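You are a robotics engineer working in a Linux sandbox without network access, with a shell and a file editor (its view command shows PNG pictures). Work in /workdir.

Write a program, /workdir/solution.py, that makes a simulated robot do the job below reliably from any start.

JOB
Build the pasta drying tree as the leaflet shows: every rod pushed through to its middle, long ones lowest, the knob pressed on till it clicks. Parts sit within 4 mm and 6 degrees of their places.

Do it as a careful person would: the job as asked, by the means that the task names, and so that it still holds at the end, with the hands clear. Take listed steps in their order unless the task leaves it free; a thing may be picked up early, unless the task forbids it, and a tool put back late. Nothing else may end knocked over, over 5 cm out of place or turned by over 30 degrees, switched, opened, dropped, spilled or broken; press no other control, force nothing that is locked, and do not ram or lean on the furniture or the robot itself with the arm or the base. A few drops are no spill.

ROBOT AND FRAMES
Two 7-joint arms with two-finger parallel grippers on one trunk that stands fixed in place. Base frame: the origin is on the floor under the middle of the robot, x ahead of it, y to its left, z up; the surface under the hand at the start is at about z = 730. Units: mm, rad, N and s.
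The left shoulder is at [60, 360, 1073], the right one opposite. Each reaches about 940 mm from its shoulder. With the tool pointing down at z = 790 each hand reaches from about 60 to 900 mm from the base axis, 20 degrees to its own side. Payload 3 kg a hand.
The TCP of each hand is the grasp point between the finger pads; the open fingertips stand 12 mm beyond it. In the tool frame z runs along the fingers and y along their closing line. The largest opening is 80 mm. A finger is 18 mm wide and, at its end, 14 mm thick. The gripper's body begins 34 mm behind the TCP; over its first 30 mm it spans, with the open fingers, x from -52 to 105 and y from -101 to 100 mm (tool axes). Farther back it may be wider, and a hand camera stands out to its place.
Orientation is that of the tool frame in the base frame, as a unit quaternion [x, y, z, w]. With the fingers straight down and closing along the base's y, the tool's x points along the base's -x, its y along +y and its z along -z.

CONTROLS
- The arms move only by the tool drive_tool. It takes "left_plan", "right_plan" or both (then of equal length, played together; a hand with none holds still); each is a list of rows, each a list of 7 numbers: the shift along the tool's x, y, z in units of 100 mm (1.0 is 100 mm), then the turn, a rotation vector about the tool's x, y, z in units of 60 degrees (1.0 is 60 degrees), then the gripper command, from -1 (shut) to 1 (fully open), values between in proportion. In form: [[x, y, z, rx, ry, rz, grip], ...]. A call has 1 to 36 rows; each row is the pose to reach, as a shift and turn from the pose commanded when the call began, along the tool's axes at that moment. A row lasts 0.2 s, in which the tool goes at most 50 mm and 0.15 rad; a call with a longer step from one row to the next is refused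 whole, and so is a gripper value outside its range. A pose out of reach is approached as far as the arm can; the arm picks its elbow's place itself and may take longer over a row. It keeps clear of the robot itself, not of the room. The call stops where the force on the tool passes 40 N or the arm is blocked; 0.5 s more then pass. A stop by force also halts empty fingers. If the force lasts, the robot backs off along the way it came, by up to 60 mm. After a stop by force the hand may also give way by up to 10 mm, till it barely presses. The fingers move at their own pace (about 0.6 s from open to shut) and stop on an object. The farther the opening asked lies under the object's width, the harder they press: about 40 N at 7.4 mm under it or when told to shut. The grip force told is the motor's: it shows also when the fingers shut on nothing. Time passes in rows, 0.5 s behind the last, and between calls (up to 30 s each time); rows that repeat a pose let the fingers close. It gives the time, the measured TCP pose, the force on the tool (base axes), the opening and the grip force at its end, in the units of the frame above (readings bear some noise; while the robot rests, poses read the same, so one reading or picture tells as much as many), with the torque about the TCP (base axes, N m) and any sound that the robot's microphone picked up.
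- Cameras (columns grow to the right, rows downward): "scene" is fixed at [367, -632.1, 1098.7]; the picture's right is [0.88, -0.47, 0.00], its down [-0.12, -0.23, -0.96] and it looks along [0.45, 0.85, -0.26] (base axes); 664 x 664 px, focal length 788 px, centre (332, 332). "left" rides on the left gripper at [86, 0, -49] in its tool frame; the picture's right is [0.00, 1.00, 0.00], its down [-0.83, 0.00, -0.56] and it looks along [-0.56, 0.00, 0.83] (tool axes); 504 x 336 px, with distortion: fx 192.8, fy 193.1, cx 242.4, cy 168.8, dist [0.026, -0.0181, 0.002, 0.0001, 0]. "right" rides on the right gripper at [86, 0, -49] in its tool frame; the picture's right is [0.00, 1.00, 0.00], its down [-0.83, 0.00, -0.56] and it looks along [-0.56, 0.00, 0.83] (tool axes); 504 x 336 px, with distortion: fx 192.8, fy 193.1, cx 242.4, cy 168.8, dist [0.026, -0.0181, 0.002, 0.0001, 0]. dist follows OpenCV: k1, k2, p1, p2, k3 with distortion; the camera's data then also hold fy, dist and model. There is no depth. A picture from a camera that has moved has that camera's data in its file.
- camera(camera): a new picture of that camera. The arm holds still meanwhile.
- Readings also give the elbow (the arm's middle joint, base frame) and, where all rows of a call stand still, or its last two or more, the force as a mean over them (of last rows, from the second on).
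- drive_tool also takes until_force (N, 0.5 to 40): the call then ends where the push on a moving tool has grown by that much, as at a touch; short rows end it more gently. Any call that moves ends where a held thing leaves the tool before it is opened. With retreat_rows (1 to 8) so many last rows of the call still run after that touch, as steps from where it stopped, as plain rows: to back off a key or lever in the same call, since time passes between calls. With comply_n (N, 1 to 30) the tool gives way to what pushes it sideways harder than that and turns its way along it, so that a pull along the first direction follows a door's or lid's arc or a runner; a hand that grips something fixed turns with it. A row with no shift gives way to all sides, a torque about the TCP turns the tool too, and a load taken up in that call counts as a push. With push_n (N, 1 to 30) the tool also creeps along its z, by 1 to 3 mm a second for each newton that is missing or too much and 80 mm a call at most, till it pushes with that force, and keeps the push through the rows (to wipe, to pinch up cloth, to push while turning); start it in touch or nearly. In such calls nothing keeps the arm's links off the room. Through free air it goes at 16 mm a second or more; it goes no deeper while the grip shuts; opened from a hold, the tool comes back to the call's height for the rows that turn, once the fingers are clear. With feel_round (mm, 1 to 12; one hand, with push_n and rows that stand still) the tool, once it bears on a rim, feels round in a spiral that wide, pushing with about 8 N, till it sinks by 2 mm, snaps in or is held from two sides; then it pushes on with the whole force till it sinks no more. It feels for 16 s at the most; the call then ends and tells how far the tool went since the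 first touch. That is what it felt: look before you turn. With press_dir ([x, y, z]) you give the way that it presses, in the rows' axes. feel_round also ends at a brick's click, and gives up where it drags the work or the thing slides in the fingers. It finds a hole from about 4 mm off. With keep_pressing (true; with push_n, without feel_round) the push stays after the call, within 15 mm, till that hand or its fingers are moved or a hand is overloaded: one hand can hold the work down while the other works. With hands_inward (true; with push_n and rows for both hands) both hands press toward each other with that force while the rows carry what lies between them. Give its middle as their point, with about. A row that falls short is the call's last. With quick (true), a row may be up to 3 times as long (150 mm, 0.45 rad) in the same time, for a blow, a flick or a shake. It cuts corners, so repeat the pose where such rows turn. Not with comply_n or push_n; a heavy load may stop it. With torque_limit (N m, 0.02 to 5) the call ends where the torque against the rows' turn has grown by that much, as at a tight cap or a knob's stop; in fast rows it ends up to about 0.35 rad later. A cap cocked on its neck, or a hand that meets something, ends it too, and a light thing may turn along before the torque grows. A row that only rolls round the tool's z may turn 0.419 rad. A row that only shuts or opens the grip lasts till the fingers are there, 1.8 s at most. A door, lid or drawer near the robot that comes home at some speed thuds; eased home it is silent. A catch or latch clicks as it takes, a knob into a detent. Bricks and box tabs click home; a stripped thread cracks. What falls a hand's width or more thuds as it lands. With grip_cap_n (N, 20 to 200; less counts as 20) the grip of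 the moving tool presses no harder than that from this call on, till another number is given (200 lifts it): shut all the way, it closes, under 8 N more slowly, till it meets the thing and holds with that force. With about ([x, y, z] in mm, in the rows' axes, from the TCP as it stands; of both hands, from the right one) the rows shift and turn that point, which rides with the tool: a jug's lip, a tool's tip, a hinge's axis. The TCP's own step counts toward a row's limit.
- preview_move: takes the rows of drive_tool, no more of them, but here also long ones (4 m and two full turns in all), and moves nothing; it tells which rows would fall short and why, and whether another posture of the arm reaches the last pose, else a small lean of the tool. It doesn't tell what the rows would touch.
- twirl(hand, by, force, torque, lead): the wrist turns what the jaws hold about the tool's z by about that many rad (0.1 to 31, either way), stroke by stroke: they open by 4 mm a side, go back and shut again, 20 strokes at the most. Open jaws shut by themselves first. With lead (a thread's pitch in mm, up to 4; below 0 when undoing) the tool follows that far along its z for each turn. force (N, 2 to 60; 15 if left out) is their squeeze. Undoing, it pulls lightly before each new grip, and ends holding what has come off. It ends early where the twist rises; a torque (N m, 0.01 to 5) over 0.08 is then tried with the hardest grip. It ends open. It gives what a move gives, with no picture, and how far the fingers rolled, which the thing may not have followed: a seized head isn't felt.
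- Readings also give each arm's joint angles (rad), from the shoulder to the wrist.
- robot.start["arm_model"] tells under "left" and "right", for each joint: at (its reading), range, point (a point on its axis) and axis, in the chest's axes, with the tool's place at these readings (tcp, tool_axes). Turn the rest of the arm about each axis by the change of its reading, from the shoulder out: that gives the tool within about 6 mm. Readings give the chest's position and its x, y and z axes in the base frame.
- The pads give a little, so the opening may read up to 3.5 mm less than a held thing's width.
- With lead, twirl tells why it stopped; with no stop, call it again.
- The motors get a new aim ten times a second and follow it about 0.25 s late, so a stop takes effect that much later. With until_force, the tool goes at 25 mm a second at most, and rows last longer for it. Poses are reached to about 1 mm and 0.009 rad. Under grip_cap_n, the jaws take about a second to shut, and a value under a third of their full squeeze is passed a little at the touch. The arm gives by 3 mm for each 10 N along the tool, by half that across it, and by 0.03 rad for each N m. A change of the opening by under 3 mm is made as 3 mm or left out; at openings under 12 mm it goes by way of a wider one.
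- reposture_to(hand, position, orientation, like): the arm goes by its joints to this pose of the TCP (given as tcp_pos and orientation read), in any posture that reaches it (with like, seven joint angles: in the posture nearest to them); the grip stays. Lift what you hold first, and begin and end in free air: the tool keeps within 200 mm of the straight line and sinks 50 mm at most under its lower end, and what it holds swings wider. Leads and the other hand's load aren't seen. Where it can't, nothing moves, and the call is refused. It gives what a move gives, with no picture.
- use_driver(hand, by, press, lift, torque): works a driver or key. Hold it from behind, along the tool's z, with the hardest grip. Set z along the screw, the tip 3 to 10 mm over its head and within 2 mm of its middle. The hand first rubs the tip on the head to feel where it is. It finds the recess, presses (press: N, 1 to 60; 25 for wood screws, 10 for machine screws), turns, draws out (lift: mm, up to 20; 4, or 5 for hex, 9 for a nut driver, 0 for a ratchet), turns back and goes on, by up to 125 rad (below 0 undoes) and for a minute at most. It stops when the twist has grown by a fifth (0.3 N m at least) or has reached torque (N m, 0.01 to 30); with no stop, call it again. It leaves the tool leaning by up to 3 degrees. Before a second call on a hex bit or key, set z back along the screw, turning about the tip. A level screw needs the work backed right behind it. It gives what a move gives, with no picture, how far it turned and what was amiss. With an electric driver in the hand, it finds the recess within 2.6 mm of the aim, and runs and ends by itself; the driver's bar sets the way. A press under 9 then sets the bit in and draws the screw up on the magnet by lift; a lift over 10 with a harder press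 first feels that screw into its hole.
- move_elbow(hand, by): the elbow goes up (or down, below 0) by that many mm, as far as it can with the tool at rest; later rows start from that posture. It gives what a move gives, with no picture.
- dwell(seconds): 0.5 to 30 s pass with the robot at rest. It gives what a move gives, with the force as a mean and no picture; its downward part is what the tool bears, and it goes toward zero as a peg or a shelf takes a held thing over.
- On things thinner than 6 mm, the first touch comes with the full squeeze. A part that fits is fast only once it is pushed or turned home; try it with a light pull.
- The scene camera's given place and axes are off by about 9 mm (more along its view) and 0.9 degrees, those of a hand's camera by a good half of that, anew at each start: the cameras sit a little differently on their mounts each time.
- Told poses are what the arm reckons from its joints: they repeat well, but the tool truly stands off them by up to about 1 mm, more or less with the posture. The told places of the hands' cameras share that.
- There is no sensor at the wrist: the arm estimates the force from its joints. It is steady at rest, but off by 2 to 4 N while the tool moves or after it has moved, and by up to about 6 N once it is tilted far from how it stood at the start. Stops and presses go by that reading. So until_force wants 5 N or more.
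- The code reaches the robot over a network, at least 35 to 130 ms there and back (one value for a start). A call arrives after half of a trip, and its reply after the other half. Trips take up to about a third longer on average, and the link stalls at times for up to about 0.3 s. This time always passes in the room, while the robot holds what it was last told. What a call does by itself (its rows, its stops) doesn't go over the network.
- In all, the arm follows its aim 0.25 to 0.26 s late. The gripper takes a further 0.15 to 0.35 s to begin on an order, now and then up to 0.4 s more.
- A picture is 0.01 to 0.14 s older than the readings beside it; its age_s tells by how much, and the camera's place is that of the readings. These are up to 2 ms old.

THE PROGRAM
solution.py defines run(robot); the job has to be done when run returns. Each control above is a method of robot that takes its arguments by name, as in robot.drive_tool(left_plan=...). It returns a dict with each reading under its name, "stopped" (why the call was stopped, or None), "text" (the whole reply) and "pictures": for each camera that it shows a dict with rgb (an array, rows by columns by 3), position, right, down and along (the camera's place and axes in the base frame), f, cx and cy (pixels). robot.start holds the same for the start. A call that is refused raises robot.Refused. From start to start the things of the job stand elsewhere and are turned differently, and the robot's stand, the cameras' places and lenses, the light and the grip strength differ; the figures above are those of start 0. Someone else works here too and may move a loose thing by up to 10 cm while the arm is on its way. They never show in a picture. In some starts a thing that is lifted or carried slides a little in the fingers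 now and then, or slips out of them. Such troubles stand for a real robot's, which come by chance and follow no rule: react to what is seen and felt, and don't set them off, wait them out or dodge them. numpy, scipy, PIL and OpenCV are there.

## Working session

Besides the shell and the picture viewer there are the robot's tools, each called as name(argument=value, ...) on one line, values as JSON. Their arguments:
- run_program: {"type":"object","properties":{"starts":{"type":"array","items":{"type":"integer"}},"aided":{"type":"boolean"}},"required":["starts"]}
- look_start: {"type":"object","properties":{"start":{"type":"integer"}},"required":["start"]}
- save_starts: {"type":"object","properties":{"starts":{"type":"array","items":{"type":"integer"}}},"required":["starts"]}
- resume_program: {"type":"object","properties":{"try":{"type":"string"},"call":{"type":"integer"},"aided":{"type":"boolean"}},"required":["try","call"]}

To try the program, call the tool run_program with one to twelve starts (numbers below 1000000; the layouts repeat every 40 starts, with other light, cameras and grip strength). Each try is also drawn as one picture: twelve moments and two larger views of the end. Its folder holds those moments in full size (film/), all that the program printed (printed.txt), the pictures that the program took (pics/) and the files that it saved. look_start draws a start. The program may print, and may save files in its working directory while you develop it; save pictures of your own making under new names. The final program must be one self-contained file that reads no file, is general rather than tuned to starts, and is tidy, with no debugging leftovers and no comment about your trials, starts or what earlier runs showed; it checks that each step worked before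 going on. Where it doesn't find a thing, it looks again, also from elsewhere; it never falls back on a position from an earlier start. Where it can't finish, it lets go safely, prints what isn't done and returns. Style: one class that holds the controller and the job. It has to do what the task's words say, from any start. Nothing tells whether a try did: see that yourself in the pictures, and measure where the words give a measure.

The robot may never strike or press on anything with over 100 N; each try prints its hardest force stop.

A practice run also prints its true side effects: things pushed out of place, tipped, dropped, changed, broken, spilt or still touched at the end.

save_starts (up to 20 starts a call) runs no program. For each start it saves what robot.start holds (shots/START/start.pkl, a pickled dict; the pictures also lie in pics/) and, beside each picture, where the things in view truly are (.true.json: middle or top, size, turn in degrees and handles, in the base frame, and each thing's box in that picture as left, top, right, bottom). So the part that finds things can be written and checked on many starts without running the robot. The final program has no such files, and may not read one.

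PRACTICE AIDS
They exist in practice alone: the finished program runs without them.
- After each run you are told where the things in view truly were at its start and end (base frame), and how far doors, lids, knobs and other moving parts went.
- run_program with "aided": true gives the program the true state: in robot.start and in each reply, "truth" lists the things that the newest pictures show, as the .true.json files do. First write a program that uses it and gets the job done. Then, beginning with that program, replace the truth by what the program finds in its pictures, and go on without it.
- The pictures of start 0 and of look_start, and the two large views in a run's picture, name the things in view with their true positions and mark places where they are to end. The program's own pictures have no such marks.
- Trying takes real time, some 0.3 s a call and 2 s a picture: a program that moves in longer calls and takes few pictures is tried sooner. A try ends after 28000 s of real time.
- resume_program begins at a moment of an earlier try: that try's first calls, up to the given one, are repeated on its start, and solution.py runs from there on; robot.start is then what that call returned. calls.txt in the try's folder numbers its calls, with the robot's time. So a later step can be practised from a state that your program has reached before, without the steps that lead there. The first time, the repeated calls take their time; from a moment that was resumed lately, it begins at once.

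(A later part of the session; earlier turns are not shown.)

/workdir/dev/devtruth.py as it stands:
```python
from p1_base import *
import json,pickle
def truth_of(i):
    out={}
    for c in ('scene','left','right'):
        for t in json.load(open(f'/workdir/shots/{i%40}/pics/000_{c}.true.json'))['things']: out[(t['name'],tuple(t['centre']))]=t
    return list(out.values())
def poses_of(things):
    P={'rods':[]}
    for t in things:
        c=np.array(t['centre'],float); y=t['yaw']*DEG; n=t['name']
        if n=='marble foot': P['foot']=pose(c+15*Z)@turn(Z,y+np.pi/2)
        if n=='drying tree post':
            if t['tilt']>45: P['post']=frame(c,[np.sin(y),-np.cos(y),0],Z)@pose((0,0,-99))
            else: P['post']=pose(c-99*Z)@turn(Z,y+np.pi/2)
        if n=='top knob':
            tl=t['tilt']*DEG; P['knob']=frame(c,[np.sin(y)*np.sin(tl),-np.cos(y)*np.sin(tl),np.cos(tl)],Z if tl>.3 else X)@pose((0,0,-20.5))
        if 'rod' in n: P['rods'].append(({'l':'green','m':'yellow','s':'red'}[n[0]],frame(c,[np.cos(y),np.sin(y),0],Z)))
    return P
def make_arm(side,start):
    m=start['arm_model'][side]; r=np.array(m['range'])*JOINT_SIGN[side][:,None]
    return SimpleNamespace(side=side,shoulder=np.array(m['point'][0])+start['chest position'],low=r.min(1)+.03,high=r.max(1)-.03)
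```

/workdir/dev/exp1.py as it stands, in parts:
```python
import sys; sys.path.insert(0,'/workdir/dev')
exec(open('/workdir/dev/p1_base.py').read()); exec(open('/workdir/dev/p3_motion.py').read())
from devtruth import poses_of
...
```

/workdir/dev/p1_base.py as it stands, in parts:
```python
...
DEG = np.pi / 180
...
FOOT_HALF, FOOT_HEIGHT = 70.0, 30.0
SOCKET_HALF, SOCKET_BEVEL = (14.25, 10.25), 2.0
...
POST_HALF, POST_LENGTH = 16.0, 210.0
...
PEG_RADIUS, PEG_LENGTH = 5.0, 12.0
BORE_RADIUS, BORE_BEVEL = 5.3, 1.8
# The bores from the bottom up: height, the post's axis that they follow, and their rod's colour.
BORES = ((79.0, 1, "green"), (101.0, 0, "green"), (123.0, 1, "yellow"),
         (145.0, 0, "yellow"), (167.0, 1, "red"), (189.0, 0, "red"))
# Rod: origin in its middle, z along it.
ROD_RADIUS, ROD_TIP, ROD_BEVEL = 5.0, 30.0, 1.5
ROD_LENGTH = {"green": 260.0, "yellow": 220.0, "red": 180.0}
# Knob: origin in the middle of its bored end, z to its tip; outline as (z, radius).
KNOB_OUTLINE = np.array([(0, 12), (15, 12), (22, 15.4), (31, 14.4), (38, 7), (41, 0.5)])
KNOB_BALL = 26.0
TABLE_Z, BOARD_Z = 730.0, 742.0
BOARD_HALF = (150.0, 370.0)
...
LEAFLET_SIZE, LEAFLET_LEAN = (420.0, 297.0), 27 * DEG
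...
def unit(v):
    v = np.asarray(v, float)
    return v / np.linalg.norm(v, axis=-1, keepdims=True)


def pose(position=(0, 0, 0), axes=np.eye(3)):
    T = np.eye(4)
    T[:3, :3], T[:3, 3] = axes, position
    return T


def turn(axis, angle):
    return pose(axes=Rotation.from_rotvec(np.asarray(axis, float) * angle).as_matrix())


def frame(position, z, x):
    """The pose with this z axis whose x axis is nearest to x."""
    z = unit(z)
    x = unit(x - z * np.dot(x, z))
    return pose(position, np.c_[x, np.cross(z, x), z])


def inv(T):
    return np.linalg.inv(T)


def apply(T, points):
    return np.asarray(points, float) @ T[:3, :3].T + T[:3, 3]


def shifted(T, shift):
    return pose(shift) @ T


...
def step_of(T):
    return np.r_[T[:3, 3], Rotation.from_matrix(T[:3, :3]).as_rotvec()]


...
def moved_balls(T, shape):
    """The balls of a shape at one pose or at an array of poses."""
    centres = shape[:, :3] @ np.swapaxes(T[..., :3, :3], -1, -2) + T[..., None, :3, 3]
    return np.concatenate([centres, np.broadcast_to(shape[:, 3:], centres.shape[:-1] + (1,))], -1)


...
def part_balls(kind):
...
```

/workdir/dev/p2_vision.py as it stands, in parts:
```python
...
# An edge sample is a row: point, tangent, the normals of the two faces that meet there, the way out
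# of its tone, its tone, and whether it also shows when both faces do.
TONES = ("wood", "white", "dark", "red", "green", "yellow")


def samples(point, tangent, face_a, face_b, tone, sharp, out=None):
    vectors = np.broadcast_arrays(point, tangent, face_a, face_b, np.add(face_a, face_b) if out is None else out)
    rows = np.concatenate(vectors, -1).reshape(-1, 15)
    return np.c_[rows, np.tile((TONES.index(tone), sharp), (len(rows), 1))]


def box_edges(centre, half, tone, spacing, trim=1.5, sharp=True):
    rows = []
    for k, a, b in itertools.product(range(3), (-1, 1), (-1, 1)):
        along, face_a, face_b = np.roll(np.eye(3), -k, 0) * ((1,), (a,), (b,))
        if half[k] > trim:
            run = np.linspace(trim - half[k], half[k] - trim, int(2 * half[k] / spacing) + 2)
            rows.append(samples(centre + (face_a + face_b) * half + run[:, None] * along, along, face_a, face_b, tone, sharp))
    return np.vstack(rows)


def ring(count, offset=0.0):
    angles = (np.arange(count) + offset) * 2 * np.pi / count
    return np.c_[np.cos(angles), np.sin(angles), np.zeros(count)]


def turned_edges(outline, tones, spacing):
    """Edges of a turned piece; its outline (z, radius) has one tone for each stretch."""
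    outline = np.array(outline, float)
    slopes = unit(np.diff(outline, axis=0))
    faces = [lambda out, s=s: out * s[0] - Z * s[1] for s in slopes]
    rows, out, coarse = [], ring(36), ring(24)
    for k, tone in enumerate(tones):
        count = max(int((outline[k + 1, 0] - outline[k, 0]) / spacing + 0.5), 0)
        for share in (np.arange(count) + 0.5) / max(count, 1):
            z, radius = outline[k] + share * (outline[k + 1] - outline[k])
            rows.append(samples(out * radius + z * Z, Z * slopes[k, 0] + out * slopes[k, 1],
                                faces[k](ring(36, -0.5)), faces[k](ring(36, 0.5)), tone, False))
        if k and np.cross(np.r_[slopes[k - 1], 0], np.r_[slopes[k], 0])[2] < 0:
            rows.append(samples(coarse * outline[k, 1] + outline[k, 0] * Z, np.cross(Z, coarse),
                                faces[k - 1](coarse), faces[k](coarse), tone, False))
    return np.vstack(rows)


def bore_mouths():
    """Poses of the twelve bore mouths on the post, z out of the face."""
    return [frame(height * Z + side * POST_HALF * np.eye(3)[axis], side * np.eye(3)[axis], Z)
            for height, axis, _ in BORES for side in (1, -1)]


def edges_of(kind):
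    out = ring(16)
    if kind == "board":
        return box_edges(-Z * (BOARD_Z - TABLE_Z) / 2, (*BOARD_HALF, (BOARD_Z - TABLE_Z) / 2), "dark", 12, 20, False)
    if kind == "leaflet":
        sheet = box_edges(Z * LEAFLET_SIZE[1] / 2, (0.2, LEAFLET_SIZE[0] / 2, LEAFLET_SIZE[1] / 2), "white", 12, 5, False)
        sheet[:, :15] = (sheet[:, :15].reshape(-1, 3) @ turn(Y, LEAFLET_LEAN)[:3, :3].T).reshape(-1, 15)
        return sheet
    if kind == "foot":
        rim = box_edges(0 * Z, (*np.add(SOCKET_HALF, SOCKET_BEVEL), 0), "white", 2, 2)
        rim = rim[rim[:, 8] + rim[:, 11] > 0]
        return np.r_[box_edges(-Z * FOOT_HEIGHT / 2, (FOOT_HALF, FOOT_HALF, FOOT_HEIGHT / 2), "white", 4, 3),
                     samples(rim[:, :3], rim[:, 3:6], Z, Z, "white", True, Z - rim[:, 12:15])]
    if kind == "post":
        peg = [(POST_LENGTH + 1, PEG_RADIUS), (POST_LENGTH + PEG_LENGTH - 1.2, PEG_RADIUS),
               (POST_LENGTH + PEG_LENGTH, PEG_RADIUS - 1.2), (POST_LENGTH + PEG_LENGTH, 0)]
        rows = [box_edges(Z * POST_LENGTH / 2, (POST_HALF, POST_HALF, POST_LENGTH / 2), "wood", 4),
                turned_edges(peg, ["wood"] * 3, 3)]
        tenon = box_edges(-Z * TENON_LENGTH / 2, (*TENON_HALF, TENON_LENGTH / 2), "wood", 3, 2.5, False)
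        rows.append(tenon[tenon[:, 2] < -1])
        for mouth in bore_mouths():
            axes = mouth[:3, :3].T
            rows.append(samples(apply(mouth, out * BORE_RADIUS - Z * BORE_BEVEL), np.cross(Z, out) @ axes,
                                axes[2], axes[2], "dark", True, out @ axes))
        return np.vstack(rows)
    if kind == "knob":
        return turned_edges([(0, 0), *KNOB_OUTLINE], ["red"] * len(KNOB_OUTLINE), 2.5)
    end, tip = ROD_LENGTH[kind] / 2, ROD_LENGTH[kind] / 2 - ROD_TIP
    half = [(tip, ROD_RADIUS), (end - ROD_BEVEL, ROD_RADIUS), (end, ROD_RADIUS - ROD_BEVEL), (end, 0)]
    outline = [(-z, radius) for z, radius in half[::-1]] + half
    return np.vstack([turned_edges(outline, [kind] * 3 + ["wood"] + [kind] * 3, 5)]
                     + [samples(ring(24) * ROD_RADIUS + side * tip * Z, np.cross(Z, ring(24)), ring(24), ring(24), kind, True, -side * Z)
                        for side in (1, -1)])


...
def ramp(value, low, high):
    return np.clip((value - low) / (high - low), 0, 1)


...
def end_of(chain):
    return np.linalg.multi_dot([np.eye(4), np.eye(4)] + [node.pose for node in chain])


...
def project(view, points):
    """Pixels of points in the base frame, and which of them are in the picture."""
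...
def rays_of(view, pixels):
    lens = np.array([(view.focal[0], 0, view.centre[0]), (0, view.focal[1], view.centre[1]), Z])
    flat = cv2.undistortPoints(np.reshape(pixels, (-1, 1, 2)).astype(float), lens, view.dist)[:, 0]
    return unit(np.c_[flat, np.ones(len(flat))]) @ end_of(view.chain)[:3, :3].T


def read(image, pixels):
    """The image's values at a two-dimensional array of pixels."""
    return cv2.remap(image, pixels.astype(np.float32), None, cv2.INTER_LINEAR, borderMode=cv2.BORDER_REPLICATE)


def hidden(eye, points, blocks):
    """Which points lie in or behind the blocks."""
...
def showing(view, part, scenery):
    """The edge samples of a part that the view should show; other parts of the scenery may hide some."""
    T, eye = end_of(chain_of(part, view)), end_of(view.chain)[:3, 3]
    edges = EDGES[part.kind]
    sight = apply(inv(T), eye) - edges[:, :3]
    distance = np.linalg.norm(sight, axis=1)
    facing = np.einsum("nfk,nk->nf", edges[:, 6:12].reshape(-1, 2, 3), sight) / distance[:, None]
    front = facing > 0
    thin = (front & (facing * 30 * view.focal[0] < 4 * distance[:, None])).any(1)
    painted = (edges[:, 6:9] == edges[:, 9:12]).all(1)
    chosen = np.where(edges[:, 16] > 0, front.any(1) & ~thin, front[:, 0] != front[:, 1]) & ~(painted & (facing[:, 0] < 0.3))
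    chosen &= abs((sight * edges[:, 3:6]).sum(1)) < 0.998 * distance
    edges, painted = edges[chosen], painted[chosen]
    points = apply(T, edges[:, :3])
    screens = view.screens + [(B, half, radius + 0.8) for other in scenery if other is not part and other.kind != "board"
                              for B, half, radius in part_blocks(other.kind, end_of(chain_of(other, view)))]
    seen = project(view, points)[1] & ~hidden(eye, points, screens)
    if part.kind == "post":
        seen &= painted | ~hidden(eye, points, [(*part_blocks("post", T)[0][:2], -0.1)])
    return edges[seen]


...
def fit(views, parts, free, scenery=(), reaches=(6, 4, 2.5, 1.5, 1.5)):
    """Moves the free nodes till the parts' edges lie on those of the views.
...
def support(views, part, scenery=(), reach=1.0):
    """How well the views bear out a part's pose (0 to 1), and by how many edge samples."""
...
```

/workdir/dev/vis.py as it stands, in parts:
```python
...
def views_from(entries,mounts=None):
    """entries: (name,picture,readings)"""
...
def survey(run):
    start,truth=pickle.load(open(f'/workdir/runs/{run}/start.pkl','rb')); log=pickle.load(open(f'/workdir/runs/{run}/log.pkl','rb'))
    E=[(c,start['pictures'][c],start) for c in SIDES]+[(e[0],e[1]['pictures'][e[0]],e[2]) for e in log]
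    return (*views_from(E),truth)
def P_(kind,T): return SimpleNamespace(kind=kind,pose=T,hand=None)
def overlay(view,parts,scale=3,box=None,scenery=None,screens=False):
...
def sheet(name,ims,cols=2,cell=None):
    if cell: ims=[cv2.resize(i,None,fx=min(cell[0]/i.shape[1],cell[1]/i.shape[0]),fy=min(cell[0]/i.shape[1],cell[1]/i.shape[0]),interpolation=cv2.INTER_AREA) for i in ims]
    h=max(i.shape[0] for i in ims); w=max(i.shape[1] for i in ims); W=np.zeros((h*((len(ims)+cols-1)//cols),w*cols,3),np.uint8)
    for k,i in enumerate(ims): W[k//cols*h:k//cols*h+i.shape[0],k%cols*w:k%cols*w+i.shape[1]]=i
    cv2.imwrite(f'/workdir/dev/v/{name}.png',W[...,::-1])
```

View /workdir/dev/v/a.png

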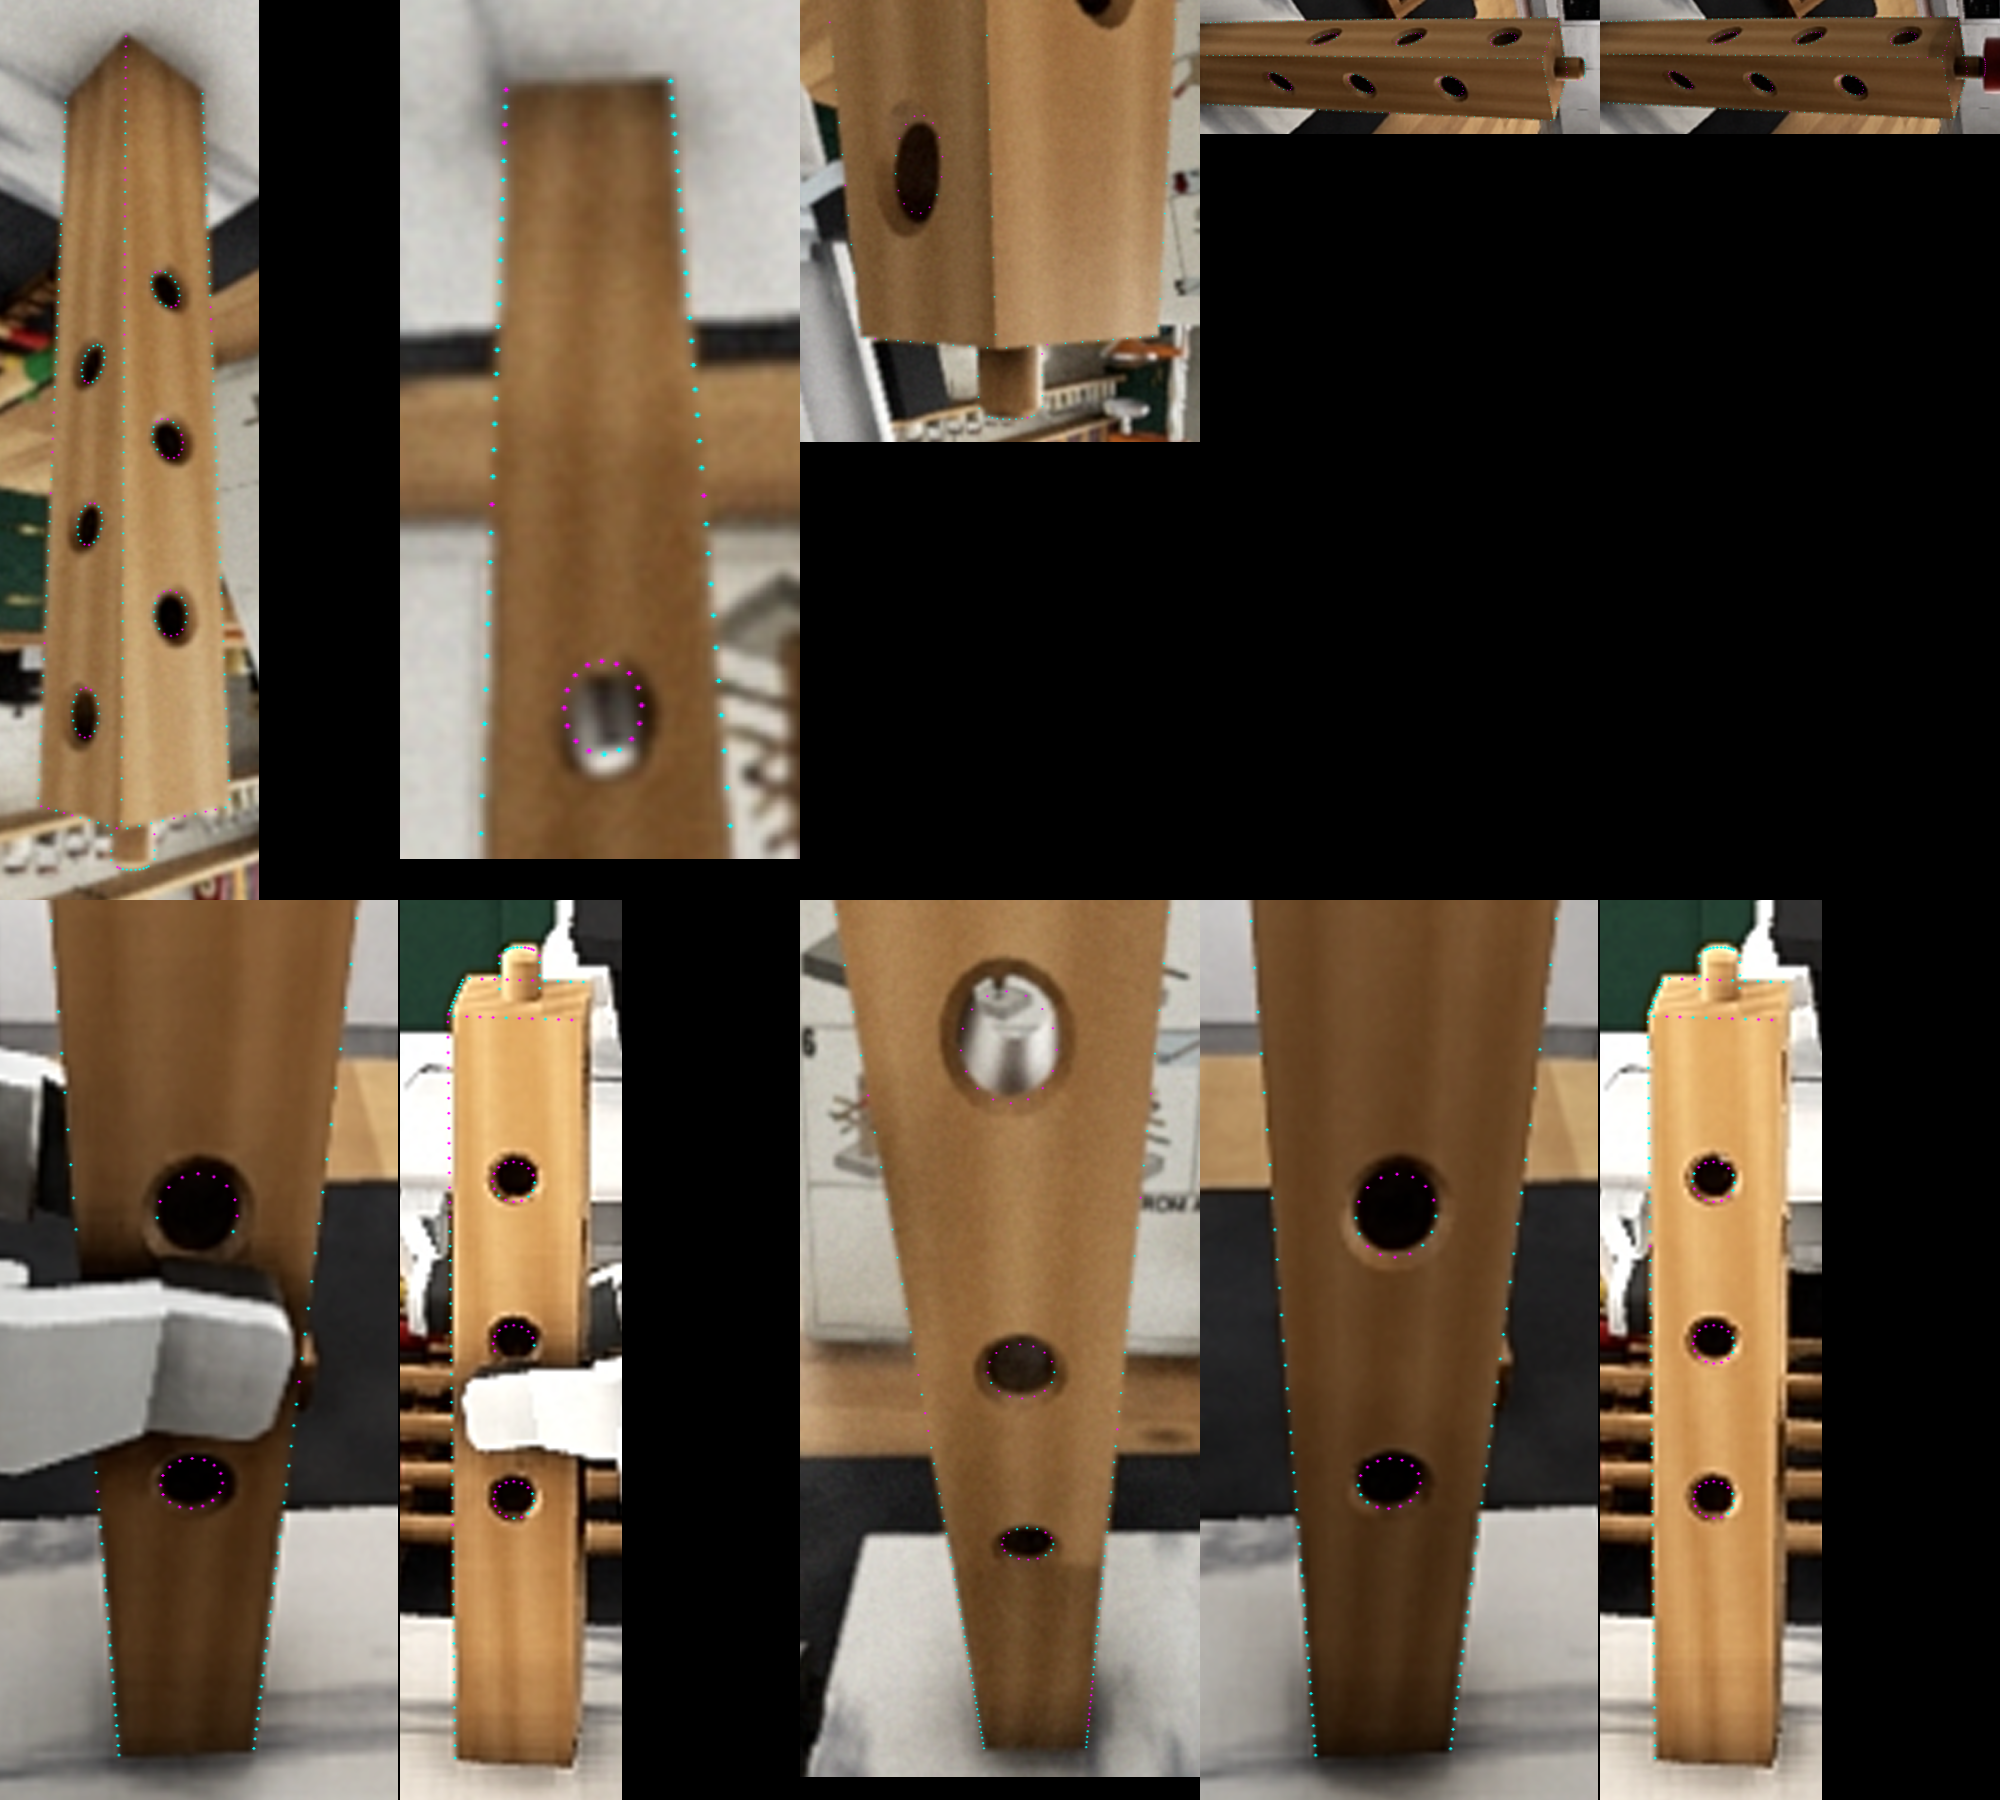

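```bash
cd /workdir; python3 - <<'EOF'
s=open('/workdir/dev/p1_base.py').read()
s=s.replace('''BORES = ((79.0, 1, "green"), (101.0, 0, "green"), (123.0, 1, "yellow"),
         (145.0, 0, "yellow"), (167.0, 1, "red"), (189.0, 0, "red"))''','''BORES = ((80.0, 1, "green"), (102.0, 0, "green"), (124.0, 1, "yellow"),
         (146.0, 0, "yellow"), (168.0, 1, "red"), (190.0, 0, "red"))''')
s=s.replace("[(0, 12), (15, 12), (22, 15.4), (31, 14.4), (38, 7), (41, 0.5)]","[(0, 12), (14.5, 12), (22, 16), (31, 14.5), (38, 8.2), (41, 1.5)]")
s=s.replace("BORE_RADIUS, BORE_BEVEL = 5.3, 1.8","BORE_RADIUS, BORE_BEVEL = 5.3, 1.7")
open('/workdir/dev/p1_base.py','w').write(s)

s=open('/workdir/dev/p2_vision.py').read()
s=s.replace('''# of its tone, its tone, and whether it also shows when both faces do.
''','''# of its tone, its tone, and when it shows: as an outline only, with either face, or with both faces.
OUTLINE, CREASE, INLAY = range(3)
''')
s=s.replace("tone, sharp, out=None","tone, shows, out=None").replace("(TONES.index(tone), sharp)","(TONES.index(tone), shows)")
s=s.replace("trim=1.5, sharp=True","trim=1.5, shows=CREASE").replace("face_b, tone, sharp))","face_b, tone, shows))")
s=s.replace("tone, False))","tone, OUTLINE))").replace("20, False)","20, OUTLINE)").replace("5, False)","5, OUTLINE)")
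s=s.replace("kind, True, -side","kind, INLAY, -side")
old=s[s.index("        rim = box_edges("):s.index('    if kind == "post":\n        peg')]
s=s.replace(old,'''        rim = box_edges(0 * Z, (*SOCKET_HALF, 0), "dark", 2, 2)
        rim = rim[rim[:, 14] > 0]
        return np.r_[box_edges(-Z * FOOT_HEIGHT / 2, (FOOT_HALF, FOOT_HALF, FOOT_HEIGHT / 2), "white", 4, 3),
                     pit_edges(rim[:, :3], rim[:, 12:15] - Z, Z, SOCKET_BEVEL)]
''')
old=s[s.index("        for mouth in bore_mouths():"):s.index("        return np.vstack(rows)\n    if kind == \"knob\"")]
s=s.replace(old,'''        rows += [pit_edges(apply(mouth, ring(16) * BORE_RADIUS), ring(16) @ mouth[:3, :3].T, mouth[:3, 2], BORE_BEVEL)
                 for mouth in bore_mouths()]
''').replace("def edges_of(kind):\n    out = ring(16)\n","def edges_of(kind):\n")
s=s.replace('''def bore_mouths():''','''def pit_edges(wall, out, up, bevel):
    """Where the dark of a bevelled hole ends: below the bevel, or on the rim where that hides the bevel."""
    return np.r_[samples(wall - up * bevel, np.cross(up, out), up, unit(up - out), "dark", INLAY, out),
                 samples(wall + out * bevel, np.cross(up, out), up, unit(up - out), "dark", OUTLINE, out)]


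def bore_mouths():''')
old=s[s.index("    painted = (edges[:, 6:9]"):s.index("    points = apply(T, edges[:, :3])\n    screens")]
s=s.replace(old,'''    face_on = facing[:, 0] > 0.3
    chosen = np.choose(edges[:, 16].astype(int), (front[:, 0] != front[:, 1], front.any(1) & ~thin, face_on & front[:, 1]))
    if part.kind != "board":
        chosen &= face_on | (edges[:, 15] != TONES.index("dark"))
    edges = edges[chosen & (abs((sight * edges[:, 3:6]).sum(1)) < 0.998 * distance)]
''').replace("seen &= painted | ~hidden","seen &= (edges[:, 16] == INLAY) | ~hidden")
s+='''

# ---------------------------------------------------------------- finding things
FLAT = (15, 15, 0.05, 1e-4, 1e-4, 0.1)
FREE = (8, 8, 8, 0.2, 0.2, 0.2)


def new_part(kind, T):
    return SimpleNamespace(kind=kind, pose=T, hand=None)


def best_place(views, mix, height, pattern, yaws):
    """The level pose at this height where a pattern of rectangles (centre, half size, weight) best meets
    a mix of tones, and its score."""
    cell = 4.0
    grid = np.dstack(np.meshgrid(np.arange(350, 1400, cell), np.arange(-700, 900, cell), [height], indexing="ij"))
    total, count = 0.0, 0.3
    for view in views:
        pixels, seen = project(view, grid)
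        seen &= ~hidden(end_of(view.chain)[:3, 3], grid, view.screens)
        total, count = total + seen * read(view.tones @ np.float32([mix.get(tone, 0) for tone in TONES]), pixels), count + seen
    span = int(max(np.hypot(*np.add(np.abs(centre), half)) for centre, half, _ in pattern) / cell)
    around = np.moveaxis(np.mgrid[-span:span + 1, -span:span + 1], 0, -1) * cell
    best = (-np.inf, None)
    for yaw in yaws:
        local = around @ turn(Z, yaw)[:2, :2]
        patches = [(abs(local - centre) < half).all(-1) for centre, half, _ in pattern]
        kernel = sum(patch * weight / patch.sum() for patch, (_, _, weight) in zip(patches, pattern))
        score = cv2.filter2D(total / count, -1, kernel, borderType=cv2.BORDER_CONSTANT)
        at = np.unravel_index(score.argmax(), score.shape)
        best = max(best, (score[at], pose(grid[at]) @ turn(Z, yaw)), key=lambda pair: pair[0])
    return best


def bands(half, offset, width, weight):
    """Four rectangles along the sides of a rectangle."""
    return ([((side * (half[0] + offset), 0), (width / 2, half[1]), weight / 4) for side in (1, -1)]
            + [((0, side * (half[1] + offset)), (half[0], width / 2), weight / 4) for side in (1, -1)])


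def find_foot(views):
    pattern = bands((55, 55), -10, 40, 1) + bands((FOOT_HALF, FOOT_HALF), 25, 20, -1)
    score, T = best_place(views, {"white": 1, "dark": -1}, BOARD_Z + FOOT_HEIGHT / 2, pattern, np.arange(-45, 45, 5) * DEG)
    return new_part("foot", shifted(T, Z * FOOT_HEIGHT / 2)) if score > 0.6 else None


def find_board(views):
    pattern = bands(BOARD_HALF, -12, 20, 1) + bands(BOARD_HALF, 15, 20, -1) + [((0, 0), BOARD_HALF, 1)]
    score, T = best_place(views, {"dark": 1, "wood": -1}, BOARD_Z - 3, pattern, np.arange(-30, 31, 1.5) * DEG)
    return new_part("board", shifted(T, 3 * Z)) if score > 0.8 else None


def find_leaflet(views):
    half = LEAFLET_SIZE[0] / 2
    pattern = [((30, 0), (26, half), 1), ((-20, 0), (16, half), -0.6)] + [((20, side * (half + 35)), (20, 20), -0.2) for side in (1, -1)]
    score, T = best_place(views, {"white": 1, "wood": -1, "dark": -0.3}, TABLE_Z, pattern, np.arange(-45, 46, 3) * DEG)
    leaflet = new_part("leaflet", T)
    fit(views, [leaflet], [(leaflet, FLAT)], (), (12, 8, 6, 4, 3, 2))
    return leaflet if support(views, leaflet, (), 2)[0] > 0.15 else None


def pit_map(view):
    """How much each pixel looks like a bore: a small dark spot in wood."""
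    size = int(22 * view.focal[0] / max(np.linalg.norm(end_of(view.chain)[:3, 3] - (800, 150, 780)), 250)) | 1
    disc = cv2.getStructuringElement(cv2.MORPH_ELLIPSE, (size, size))
    light = cv2.GaussianBlur(view.rgb[..., 0], (0, 0), 0.7) + 0.01
    darker = 1 - light / cv2.morphologyEx(light, cv2.MORPH_CLOSE, disc)
    return ramp(darker, 0.3, 0.8) * ramp(cv2.blur(view.tones[..., TONES.index("wood")], (size, size)), 0.25, 0.5)


def spots(views, maps, areas, most):
    """Points on which blobs of several views agree, the surest first; areas bounds a blob's square mm."""
    lines = []
    for view, image in zip(views, maps):
        _, _, stats, centres = cv2.connectedComponentsWithStats((image > 0.45).astype(np.uint8))
        keep = (stats[1:, cv2.CC_STAT_AREA] >= 4) & (stats[1:, cv2.CC_STAT_AREA] < 6000)
        if keep.any():
            camera, rays = end_of(view.chain), rays_of(view, centres[1:][keep])
            lines.append((camera[:3, 3], rays, stats[1:, cv2.CC_STAT_AREA][keep] * (rays @ camera[:3, 2]) ** 3 / view.focal[0] ** 2))
    points = [np.zeros((0, 3))]
    for (eye_a, a, size_a), (eye_b, b, size_b) in itertools.combinations(lines, 2):
        cosine, base_a, base_b = a @ b.T, (a @ (eye_b - eye_a))[:, None], b @ (eye_b - eye_a)
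        far_a = (base_a - cosine * base_b) / (1.000001 - cosine ** 2)
        far_b = cosine * far_a - base_b
        on_a, on_b = eye_a + a[:, None] * far_a[..., None], eye_b + b * far_b[..., None]
        good = (np.linalg.norm(on_a - on_b, axis=-1) < 4) & (abs(cosine) < 0.985) & (far_a > 0) & (far_b > 0)
        for area in (size_a[:, None] * far_a ** 2, size_b * far_b ** 2):
            good &= (area > areas[0]) & (area < areas[1])
        points.append((on_a + on_b)[good] / 2)
    points = np.vstack(points)
    points = points[(abs(points - (800, 100, 870)) < (350, 750, 143)).all(1)]
    found = []
    while len(points) and len(found) < most:
        near = np.linalg.norm(points[:, None] - points, axis=-1) < 5
        group = near[near.sum(1).argmax()]
        found.append(points[group].mean(0))
        points = points[np.linalg.norm(points - found[-1], axis=1) > 7]
    return found


def probe(views, maps, points, normals=None):
    """How far the maps bear out sets of points (sets, points, 3), summed over the views that face them."""
    total = 0.0
    for view, image in zip(views, maps):
        eye = end_of(view.chain)[:3, 3]
        pixels, seen = project(view, points)
        seen &= ~hidden(eye, points, view.screens)
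        if normals is not None:
            seen &= (unit(eye - points) * normals).sum(-1) > 0.35
        total = total + (seen * (read(image, pixels) - 0.25)).sum(1)
    return total


def post_guesses(views):
    maps = [pit_map(view) for view in views]
    guesses = []
    for a, b in itertools.permutations(spots(views, maps, (20, 260), 30), 2):
        if abs(np.linalg.norm(b - a) - (BORES[2][0] - BORES[0][0])) < 4:
            level = frame(a, b - a, Z if abs(unit(b - a)[2]) < 0.7 else X)
            guesses += [level @ turn(Z, roll) @ pose((1 - POST_HALF, 0, -height)) @ turn(Z, axis * np.pi / 2)
                        for roll in np.arange(12) * 30 * DEG for height, axis, _ in BORES[:4]]
    guesses = [T for T in guesses if TABLE_Z - 8 < (moved_balls(T, part_balls("post")) @ (0, 0, 1, -1)).min() < BOARD_Z + 40]
    if not guesses:
        return []
    mouths = np.array(guesses)[:, None] @ np.array(bore_mouths())
    score = probe(views, [cv2.dilate(image, np.ones((3, 3))) for image in maps], mouths[..., :3, 3] - mouths[..., :3, 2], mouths[..., :3, 2])
    return [guesses[k] for k in np.argsort(-score)]


def rod_guesses(views, kind):
    maps = [np.ascontiguousarray(view.tones[..., TONES.index(kind)]) for view in views]
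    return [frame((a + b) / 2, b - a, Z + 0.01 * X) for a, b in itertools.combinations(spots(views, maps, (60, 480), 12), 2)
            if abs(np.linalg.norm(b - a) - ROD_LENGTH[kind] + ROD_TIP) < 9]


def knob_guesses(views):
    maps = [np.ascontiguousarray(view.tones[..., TONES.index("red")]) for view in views]
    ways = [*(ring(8) - 0.09 * Z), Z]
    return [frame(spot, way, Z + 0.01 * X) @ pose(-22 * Z) for spot in spots(views, maps, (450, 1400), 2) for way in ways]


def same_place(a, b):
    centre = Z * (POST_LENGTH / 2 if a.kind == "post" else 0)
    tilt = abs(a.pose[:3, 2] @ b.pose[:3, 2]) if a.kind in ROD_LENGTH else a.pose[:3, 2] @ b.pose[:3, 2]
    return np.linalg.norm(apply(a.pose, centre) - apply(b.pose, centre)) < 7 and tilt > 0.95


def find_parts(views, kind, scenery):
    """The parts of a kind that the views show and the scenery doesn't hold yet, the surest first."""
    guesses = post_guesses(views) if kind == "post" else knob_guesses(views) if kind == "knob" else rod_guesses(views, kind)
    tried, found = [other for other in scenery if other.kind == kind], []
    for T in guesses:
        part = new_part(kind, T)
        if len(found) < 12 and not any(same_place(part, other) for other in tried):
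            tried.append(new_part(kind, T))
            fit(views, [part], [(part, FREE)], scenery, (4, 3, 2, 1.5))
            part.support = support(views, part, scenery)[0]
            found.append(part)
    kept = [other for other in scenery if other.kind == kind]
    known = len(kept)
    for part in sorted(found, key=lambda part: -part.support):
        if not any(same_place(part, other) for other in kept):
            kept.append(part)
    return kept[known:]
'''
open('/workdir/dev/p2_vision.py','w').write(s)
EOF
cat > dev/t4.py <<'EOF'
exec(open('/workdir/dev/vis.py').read())
for run in sys.argv[1:]:
    t=time.time()
    views,mounts,truth=survey(run); P=poses_of(truth); F=P['foot']
    f0=find_foot([views[0],views[1],views[-1]]); foot=find_foot(views); board=find_board(views)
    print(run,'foot0',f0.pose[:3,3]-F[:3,3],'foot',step_of(inv(F)@foot.pose),'board',step_of(inv(F)@board.pose),round(time.time()-t,1))
    cams=[(m,[6]*3+[.012]*3) for m in mounts.values()]
    fit(views,[foot,board],[(foot,FLAT),(board,FLAT)]+cams,[foot],(12,10,8,6,4,3,2))
    stands=[(v.chain[0],[.6]*3+[.002]*3) for v in views if v.name!='scene']
    fit(views,[foot,board],[(foot,FLAT),(board,FLAT)]+cams+stands,[foot],(2,1.5))
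    print(' foot',foot.pose[:3,3]-F[:3,3],support(views,foot)[0],support(views,new_part('foot',foot.pose@turn(Z,np.pi/2)))[0])
    leaf=find_leaflet(views); print(' leaf',leaf and (apply(leaf.pose,(96,0,133)),step_of(leaf.pose)[5]/DEG,support(views,leaf,(),2)),[(t['centre'],t['yaw']+90) for t in truth if 'leaf' in t['name']],round(time.time()-t,1))
    sc=[foot]+[leaf]*(leaf is not None)
    for kind,n in (('post',1),('green',2),('yellow',2),('red',2),('knob',1)):
        c=find_parts(views,kind,sc); sc+=c[:n]
        print(' ',kind,[round(float(p.support),2) for p in c[:5]],[apply(p.pose,Z*{'post':99,'knob':20.5}.get(kind,0)) for p in c[:n]],c and c[0].pose[:3,2],c and c[0].pose[:3,0],round(time.time()-t,1))
    sheet('a',[overlay(v,sc+[board],2) for v in (views[2],views[3],views[5],views[7])])
EOF
python3 dev/t4.py 015_start3 015_start0
```

```text
015_start3 foot0 [9. 9. 0.] foot [ 5.91  8.43  0.    0.    0.   -0.02] board [ -0.57 -15.02 -30.     0.     0.     0.  ] 2.9
 foot [-0.11  0.5   0.04] 0.6971998284587747 0.5827604891616549
 leaf (array([1091.25,   13.62,  863.01]), np.float64(15.443677224669695), (np.float64(0.6736415795054238), 634)) [] 4.4
  post [0.45, 0.32, 0.17, 0.17, 0.16] [array([826.22, 180.06, 865.79])] [-0.   -0.01  1.  ] [-0.99  0.17 -0.  ] 5.8
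  green [0.49, 0.46, 0.17] [array([746.06, -94.98, 759.44]), array([ 759.42, -214.37,  759.24])] [0.99 0.11 0.  ] [ 0.01 -0.12  0.99] 6.0
  yellow [0.51, 0.46] [array([ 755.24, -174.63,  759.47]), array([ 768.68, -293.76,  758.56])] [-0.99 -0.11  0.  ] [ 0.   -0.03  1.  ] 6.2
  red [0.43, 0.42, 0.22, 0.1, 0.09] [array([ 764.04, -254.09,  758.88]), array([ 750.54, -134.94,  759.27])] [-0.99 -0.11 -0.01] [-0.01  0.07  1.  ] 6.7
  knob [0.09, 0.08, 0.08, 0.07, 0.07] [array([ 670.69, -134.76,  753.68])] [-0.98  0.1  -0.19] [-0.19 -0.    0.98] 7.4
015_start0 foot0 [ 9. 16.  0.] foot [ 5.41  7.73  0.    0.    0.   -0.05] board [  4.57  -8.25 -30.     0.     0.    -0.  ] 2.9
 foot [2.14 0.36 0.13] 0.6750350404844518 0.5795863753692357
 leaf (array([1091.45,   82.68,  863.01]), np.float64(-1.612201121773098), (np.float64(0.6523337332294905), 626)) [([1086.0, 82.0, 863.0], -2.0)] 4.4
  post [0.37, 0.3, 0.28, 0.26, 0.23] [array([935.6 , 276.13, 746.63])] [ 0.03 -1.    0.  ] [-1.   -0.03 -0.03] 5.7
  green [0.46, 0.44, 0.21, 0.18] [array([767.66,  41.26, 759.49]), array([774.29, -78.71, 759.19])] [-1.   -0.06 -0.  ] [-0.01  0.03  1.  ] 6.0
  yellow [0.49, 0.43] [array([772.35, -38.45, 759.77]), array([ 779.19, -158.42,  758.75])] [ 1.    0.06 -0.  ] [ 0.01 -0.1   1.  ] 6.2
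  red [0.42, 0.4, 0.2, 0.2, 0.09] [array([769.91,   1.24, 759.46]), array([ 776.68, -118.53,  759.02])] [-1.   -0.06 -0.01] [-0.01 -0.01  1.  ] 6.6
  knob [0.09, 0.09, 0.09, 0.08, 0.08] [array([693.22,  -7.85, 758.52])] [-0.04  0.97 -0.24] [-0.01  0.24  0.97] 7.3
```

```bash
cd /workdir; cat > dev/t5.py <<'EOF'
exec(open('/workdir/dev/vis.py').read())
views,mounts,truth=survey('015_start0')
ims=[]
for v in (views[2],views[5],views[-1]):
    t=v.tones; a=np.zeros_like(v.rgb)
    for k,c in enumerate([(.6,.4,.2),(.8,.8,.8),(0,0,.4),(1,0,0),(0,1,0),(1,1,0)]): a=np.maximum(a,t[...,k:k+1]*np.float32(c))
    ims+=[(255*v.rgb**(1/GAMMA)).astype(np.uint8)[-336:,:504],(a*255).astype(np.uint8)[-336:,:504],(np.dstack([pit_map(v)]*3)*255).astype(np.uint8)[-336:,:504]]
sheet('a',ims,3)
maps=[np.ascontiguousarray(v.tones[...,3]) for v in views]
print(np.array(spots(views,maps,(450,1400),6)))
EOF
python3 dev/t5.py
```

```text
[[ 690.88    1.09  757.62]
 [ 690.25   -4.77  766.08]
 [ 698.42 -117.51  757.68]
 [ 696.7    -4.71  750.33]
 [ 705.06 -129.25  747.54]
 [ 864.15 -117.15  754.4 ]]
```

View /workdir/dev/v/a.png

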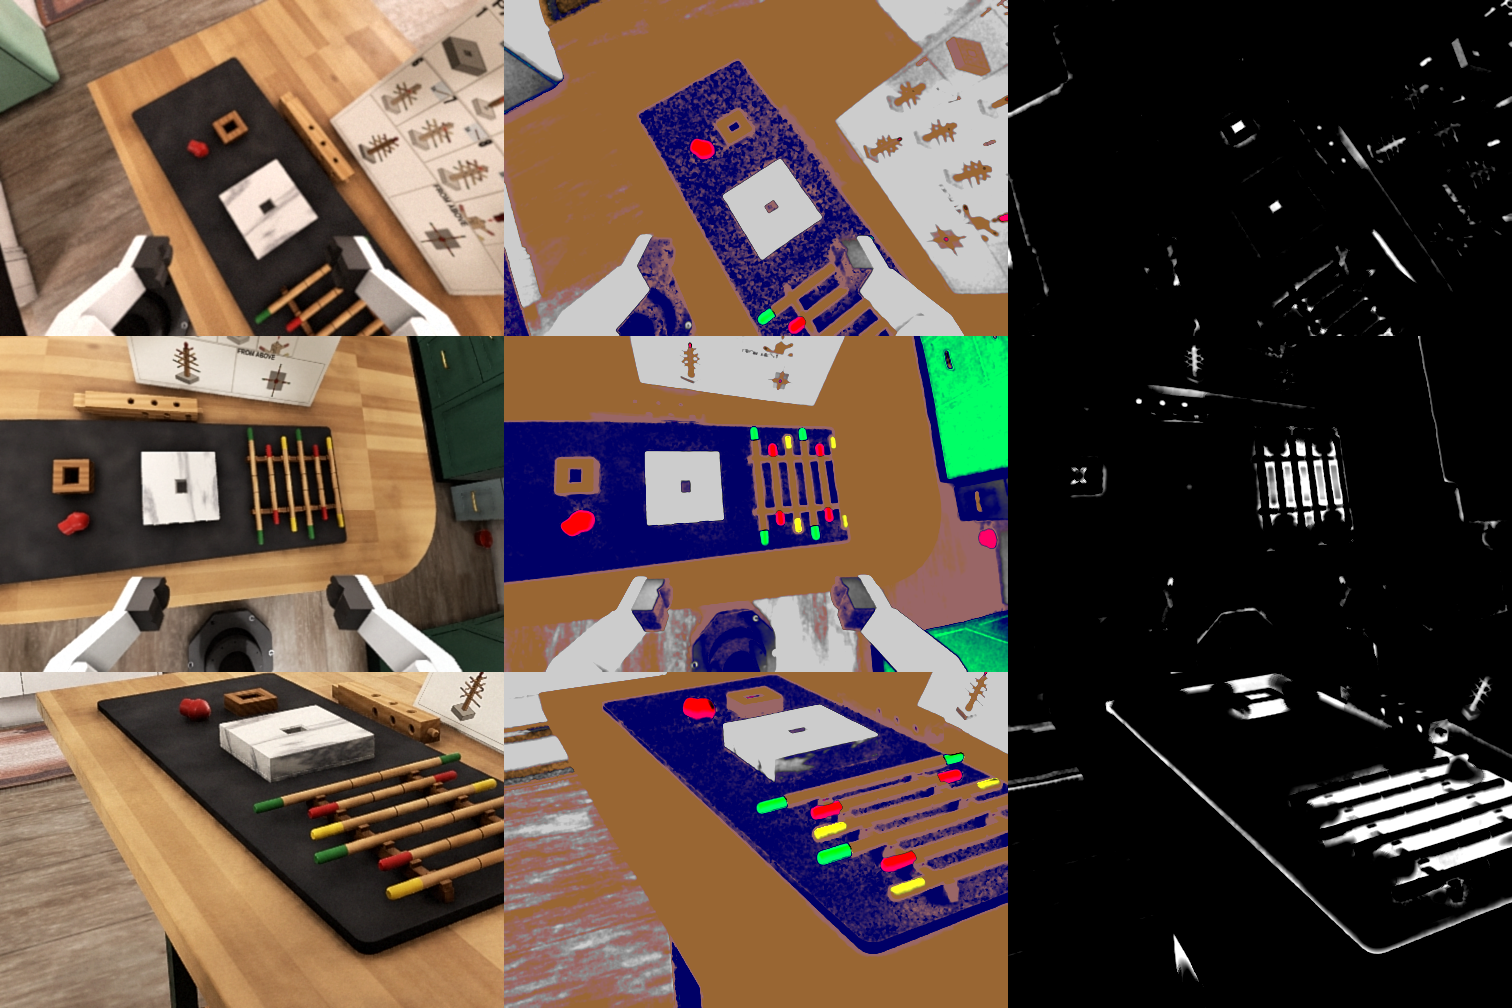

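```bash
cd /workdir; cat > dev/t6.py <<'EOF'
exec(open('/workdir/dev/vis.py').read())
rows=[]
for i in range(40):
    st=pickle.load(open(f'/workdir/shots/{i}/start.pkl','rb'))
    views,mounts=views_from([(c,st['pictures'][c],st) for c in ('left','right','scene')]); P=poses_of(truth_of(i)); F=P['foot']
    f0=find_foot(views)
    if f0 is None or np.linalg.norm(f0.pose[:3,3]-F[:3,3])>30: print(i,'foot0',f0 and f0.pose[:3,3]-F[:3,3])
    foot=P_('foot',F); board=P_('board',F@pose((0,-10,-30))); rods=[P_(k,T) for k,T in P['rods']]
    cams=[(m,[6]*3+[.012]*3) for m in mounts.values()]
    fit(views,[foot,board],cams,[foot],(12,10,8,6,4,3,2)); fit(views,[foot,board]+rods,cams,[foot]+rods,(3,2,1.5))
    for v in views:
        eye=end_of(v.chain)[:3,3]; rgb=(v.rgb**(1/GAMMA)).astype(np.float32)
        def col(pts):
            pts=np.array(pts).reshape(-1,3); px,ok=project(v,pts); ok&=~hidden(eye,pts,v.screens)
            return np.median(read(rgb,px[None])[0][ok],0) if ok.sum()>1 else np.full(3,np.nan)
        d={'foot':col(apply(F,ring(12)*45)),'board':col(apply(F,ring(12)*20+(-70,270,-30))),'wood':col([apply(r.pose,[(0,0,z) for z in(-40,0,40)]) for r in rods])}
        for k in ROD_LENGTH: d[k]=col([apply(r.pose,[(0,0,s*(ROD_LENGTH[k]/2-z)) for z in(10,18) for s in(1,-1)]) for r in rods if r.kind==k])
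        rows.append((i,v.name,d))
pickle.dump(rows,open('/workdir/dev/v/cols.pkl','wb'))
def hsv(a): 
    h=cv2.cvtColor(np.float32(a)[None],cv2.COLOR_RGB2HSV)[0]; h[:,0]=(h[:,0]+60)%360-60; return h
for wb in (None,'foot','board'):
  print('wb',wb)
  for k in rows[0][2]:
    a=np.array([d[k]/(1 if wb is None else d[wb]/d[wb].mean()) for _,_,d in rows]); a=a[np.isfinite(a).all(1)]; h=hsv(a)
    print(' ',k,len(a),'H',np.percentile(h[:,0],(0,3,50,97,100)),'S',np.percentile(h[:,1],(0,3,50,97,100)),'V',np.percentile(h[:,2],(0,3,50,97,100)))
EOF
python3 dev/t6.py
```

```text
wb None
  foot 120 H [-45.87  13.07  36.93 252.25 275.54] S [0.   0.   0.06 0.22 0.48] V [0.29 0.69 0.91 1.   1.  ]
  board 93 H [-40.86 -29.83  24.76 275.44 294.96] S [0.   0.01 0.12 0.57 0.71] V [0.1  0.13 0.2  0.29 0.41]
  wood 120 H [17.75 26.7  31.03 35.58 46.68] S [0.25 0.38 0.52 0.69 0.72] V [0.05 0.36 0.69 0.9  0.99]
  green 120 H [ -7.09  33.87 116.93 125.95 132.09] S [0.02 0.43 0.57 0.7  0.84] V [0.09 0.16 0.35 0.51 0.57]
  yellow 120 H [ 7.72 37.51 46.67 51.4  62.27] S [0.1  0.46 0.75 0.86 0.9 ] V [0.08 0.33 0.79 0.97 1.  ]
  red 120 H [-0.27  0.27  2.42 17.96 53.14] S [0.21 0.65 0.82 0.93 0.98] V [0.04 0.25 0.55 0.73 0.83]
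wb foot
  foot 120 H [-20. -20.   0. 240. 255.] S [0. 0. 0. 0. 0.] V [0.26 0.63 0.88 1.   1.  ]
  board 93 H [-42.84 -35.78  27.08 288.35 298.55] S [0.01 0.02 0.08 0.56 0.71] V [0.1  0.12 0.19 0.29 0.41]
  wood 120 H [ 10.95  27.83  31.36  35.56 115.92] S [0.1  0.36 0.49 0.62 0.68] V [0.04 0.32 0.67 0.88 0.97]
  green 120 H [-32.26  56.54 119.8  126.22 127.59] S [0.03 0.36 0.56 0.67 0.83] V [0.08 0.16 0.35 0.5  0.57]
  yellow 120 H [ -2.07  42.23  48.    51.88 173.32] S [0.01 0.29 0.74 0.84 0.89] V [0.07 0.31 0.78 0.95 1.  ]
  red 120 H [ -0.43   0.25   2.13  15.91 148.54] S [0.12 0.65 0.81 0.92 0.98] V [0.03 0.22 0.54 0.72 0.81]
wb board
  foot 93 H [ 24.55  30.19 175.28 219.71 232.27] S [0.01 0.02 0.08 0.56 0.71] V [0.27 0.62 0.92 1.31 1.58]
  board 93 H [ -6.67  -0.85   0.   126.67 240.  ] S [0. 0. 0. 0. 0.] V [0.09 0.11 0.18 0.26 0.27]
  wood 93 H [ 18.75  29.21  33.84 144.94 192.57] S [0.13 0.32 0.49 0.61 0.65] V [0.05 0.27 0.62 0.87 0.93]
  green 93 H [ 26.49  50.88 120.86 143.66 189.98] S [0.03 0.41 0.58 0.77 0.89] V [0.09 0.16 0.35 0.5  0.57]
  yellow 93 H [  4.76  42.9   50.11 105.21 198.25] S [0.03 0.41 0.75 0.86 0.88] V [0.08 0.16 0.73 0.94 1.02]
  red 93 H [-10.77  -0.09   2.38  27.29 120.75] S [0.13 0.46 0.81 0.92 0.97] V [0.04 0.18 0.49 0.71 0.74]
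```

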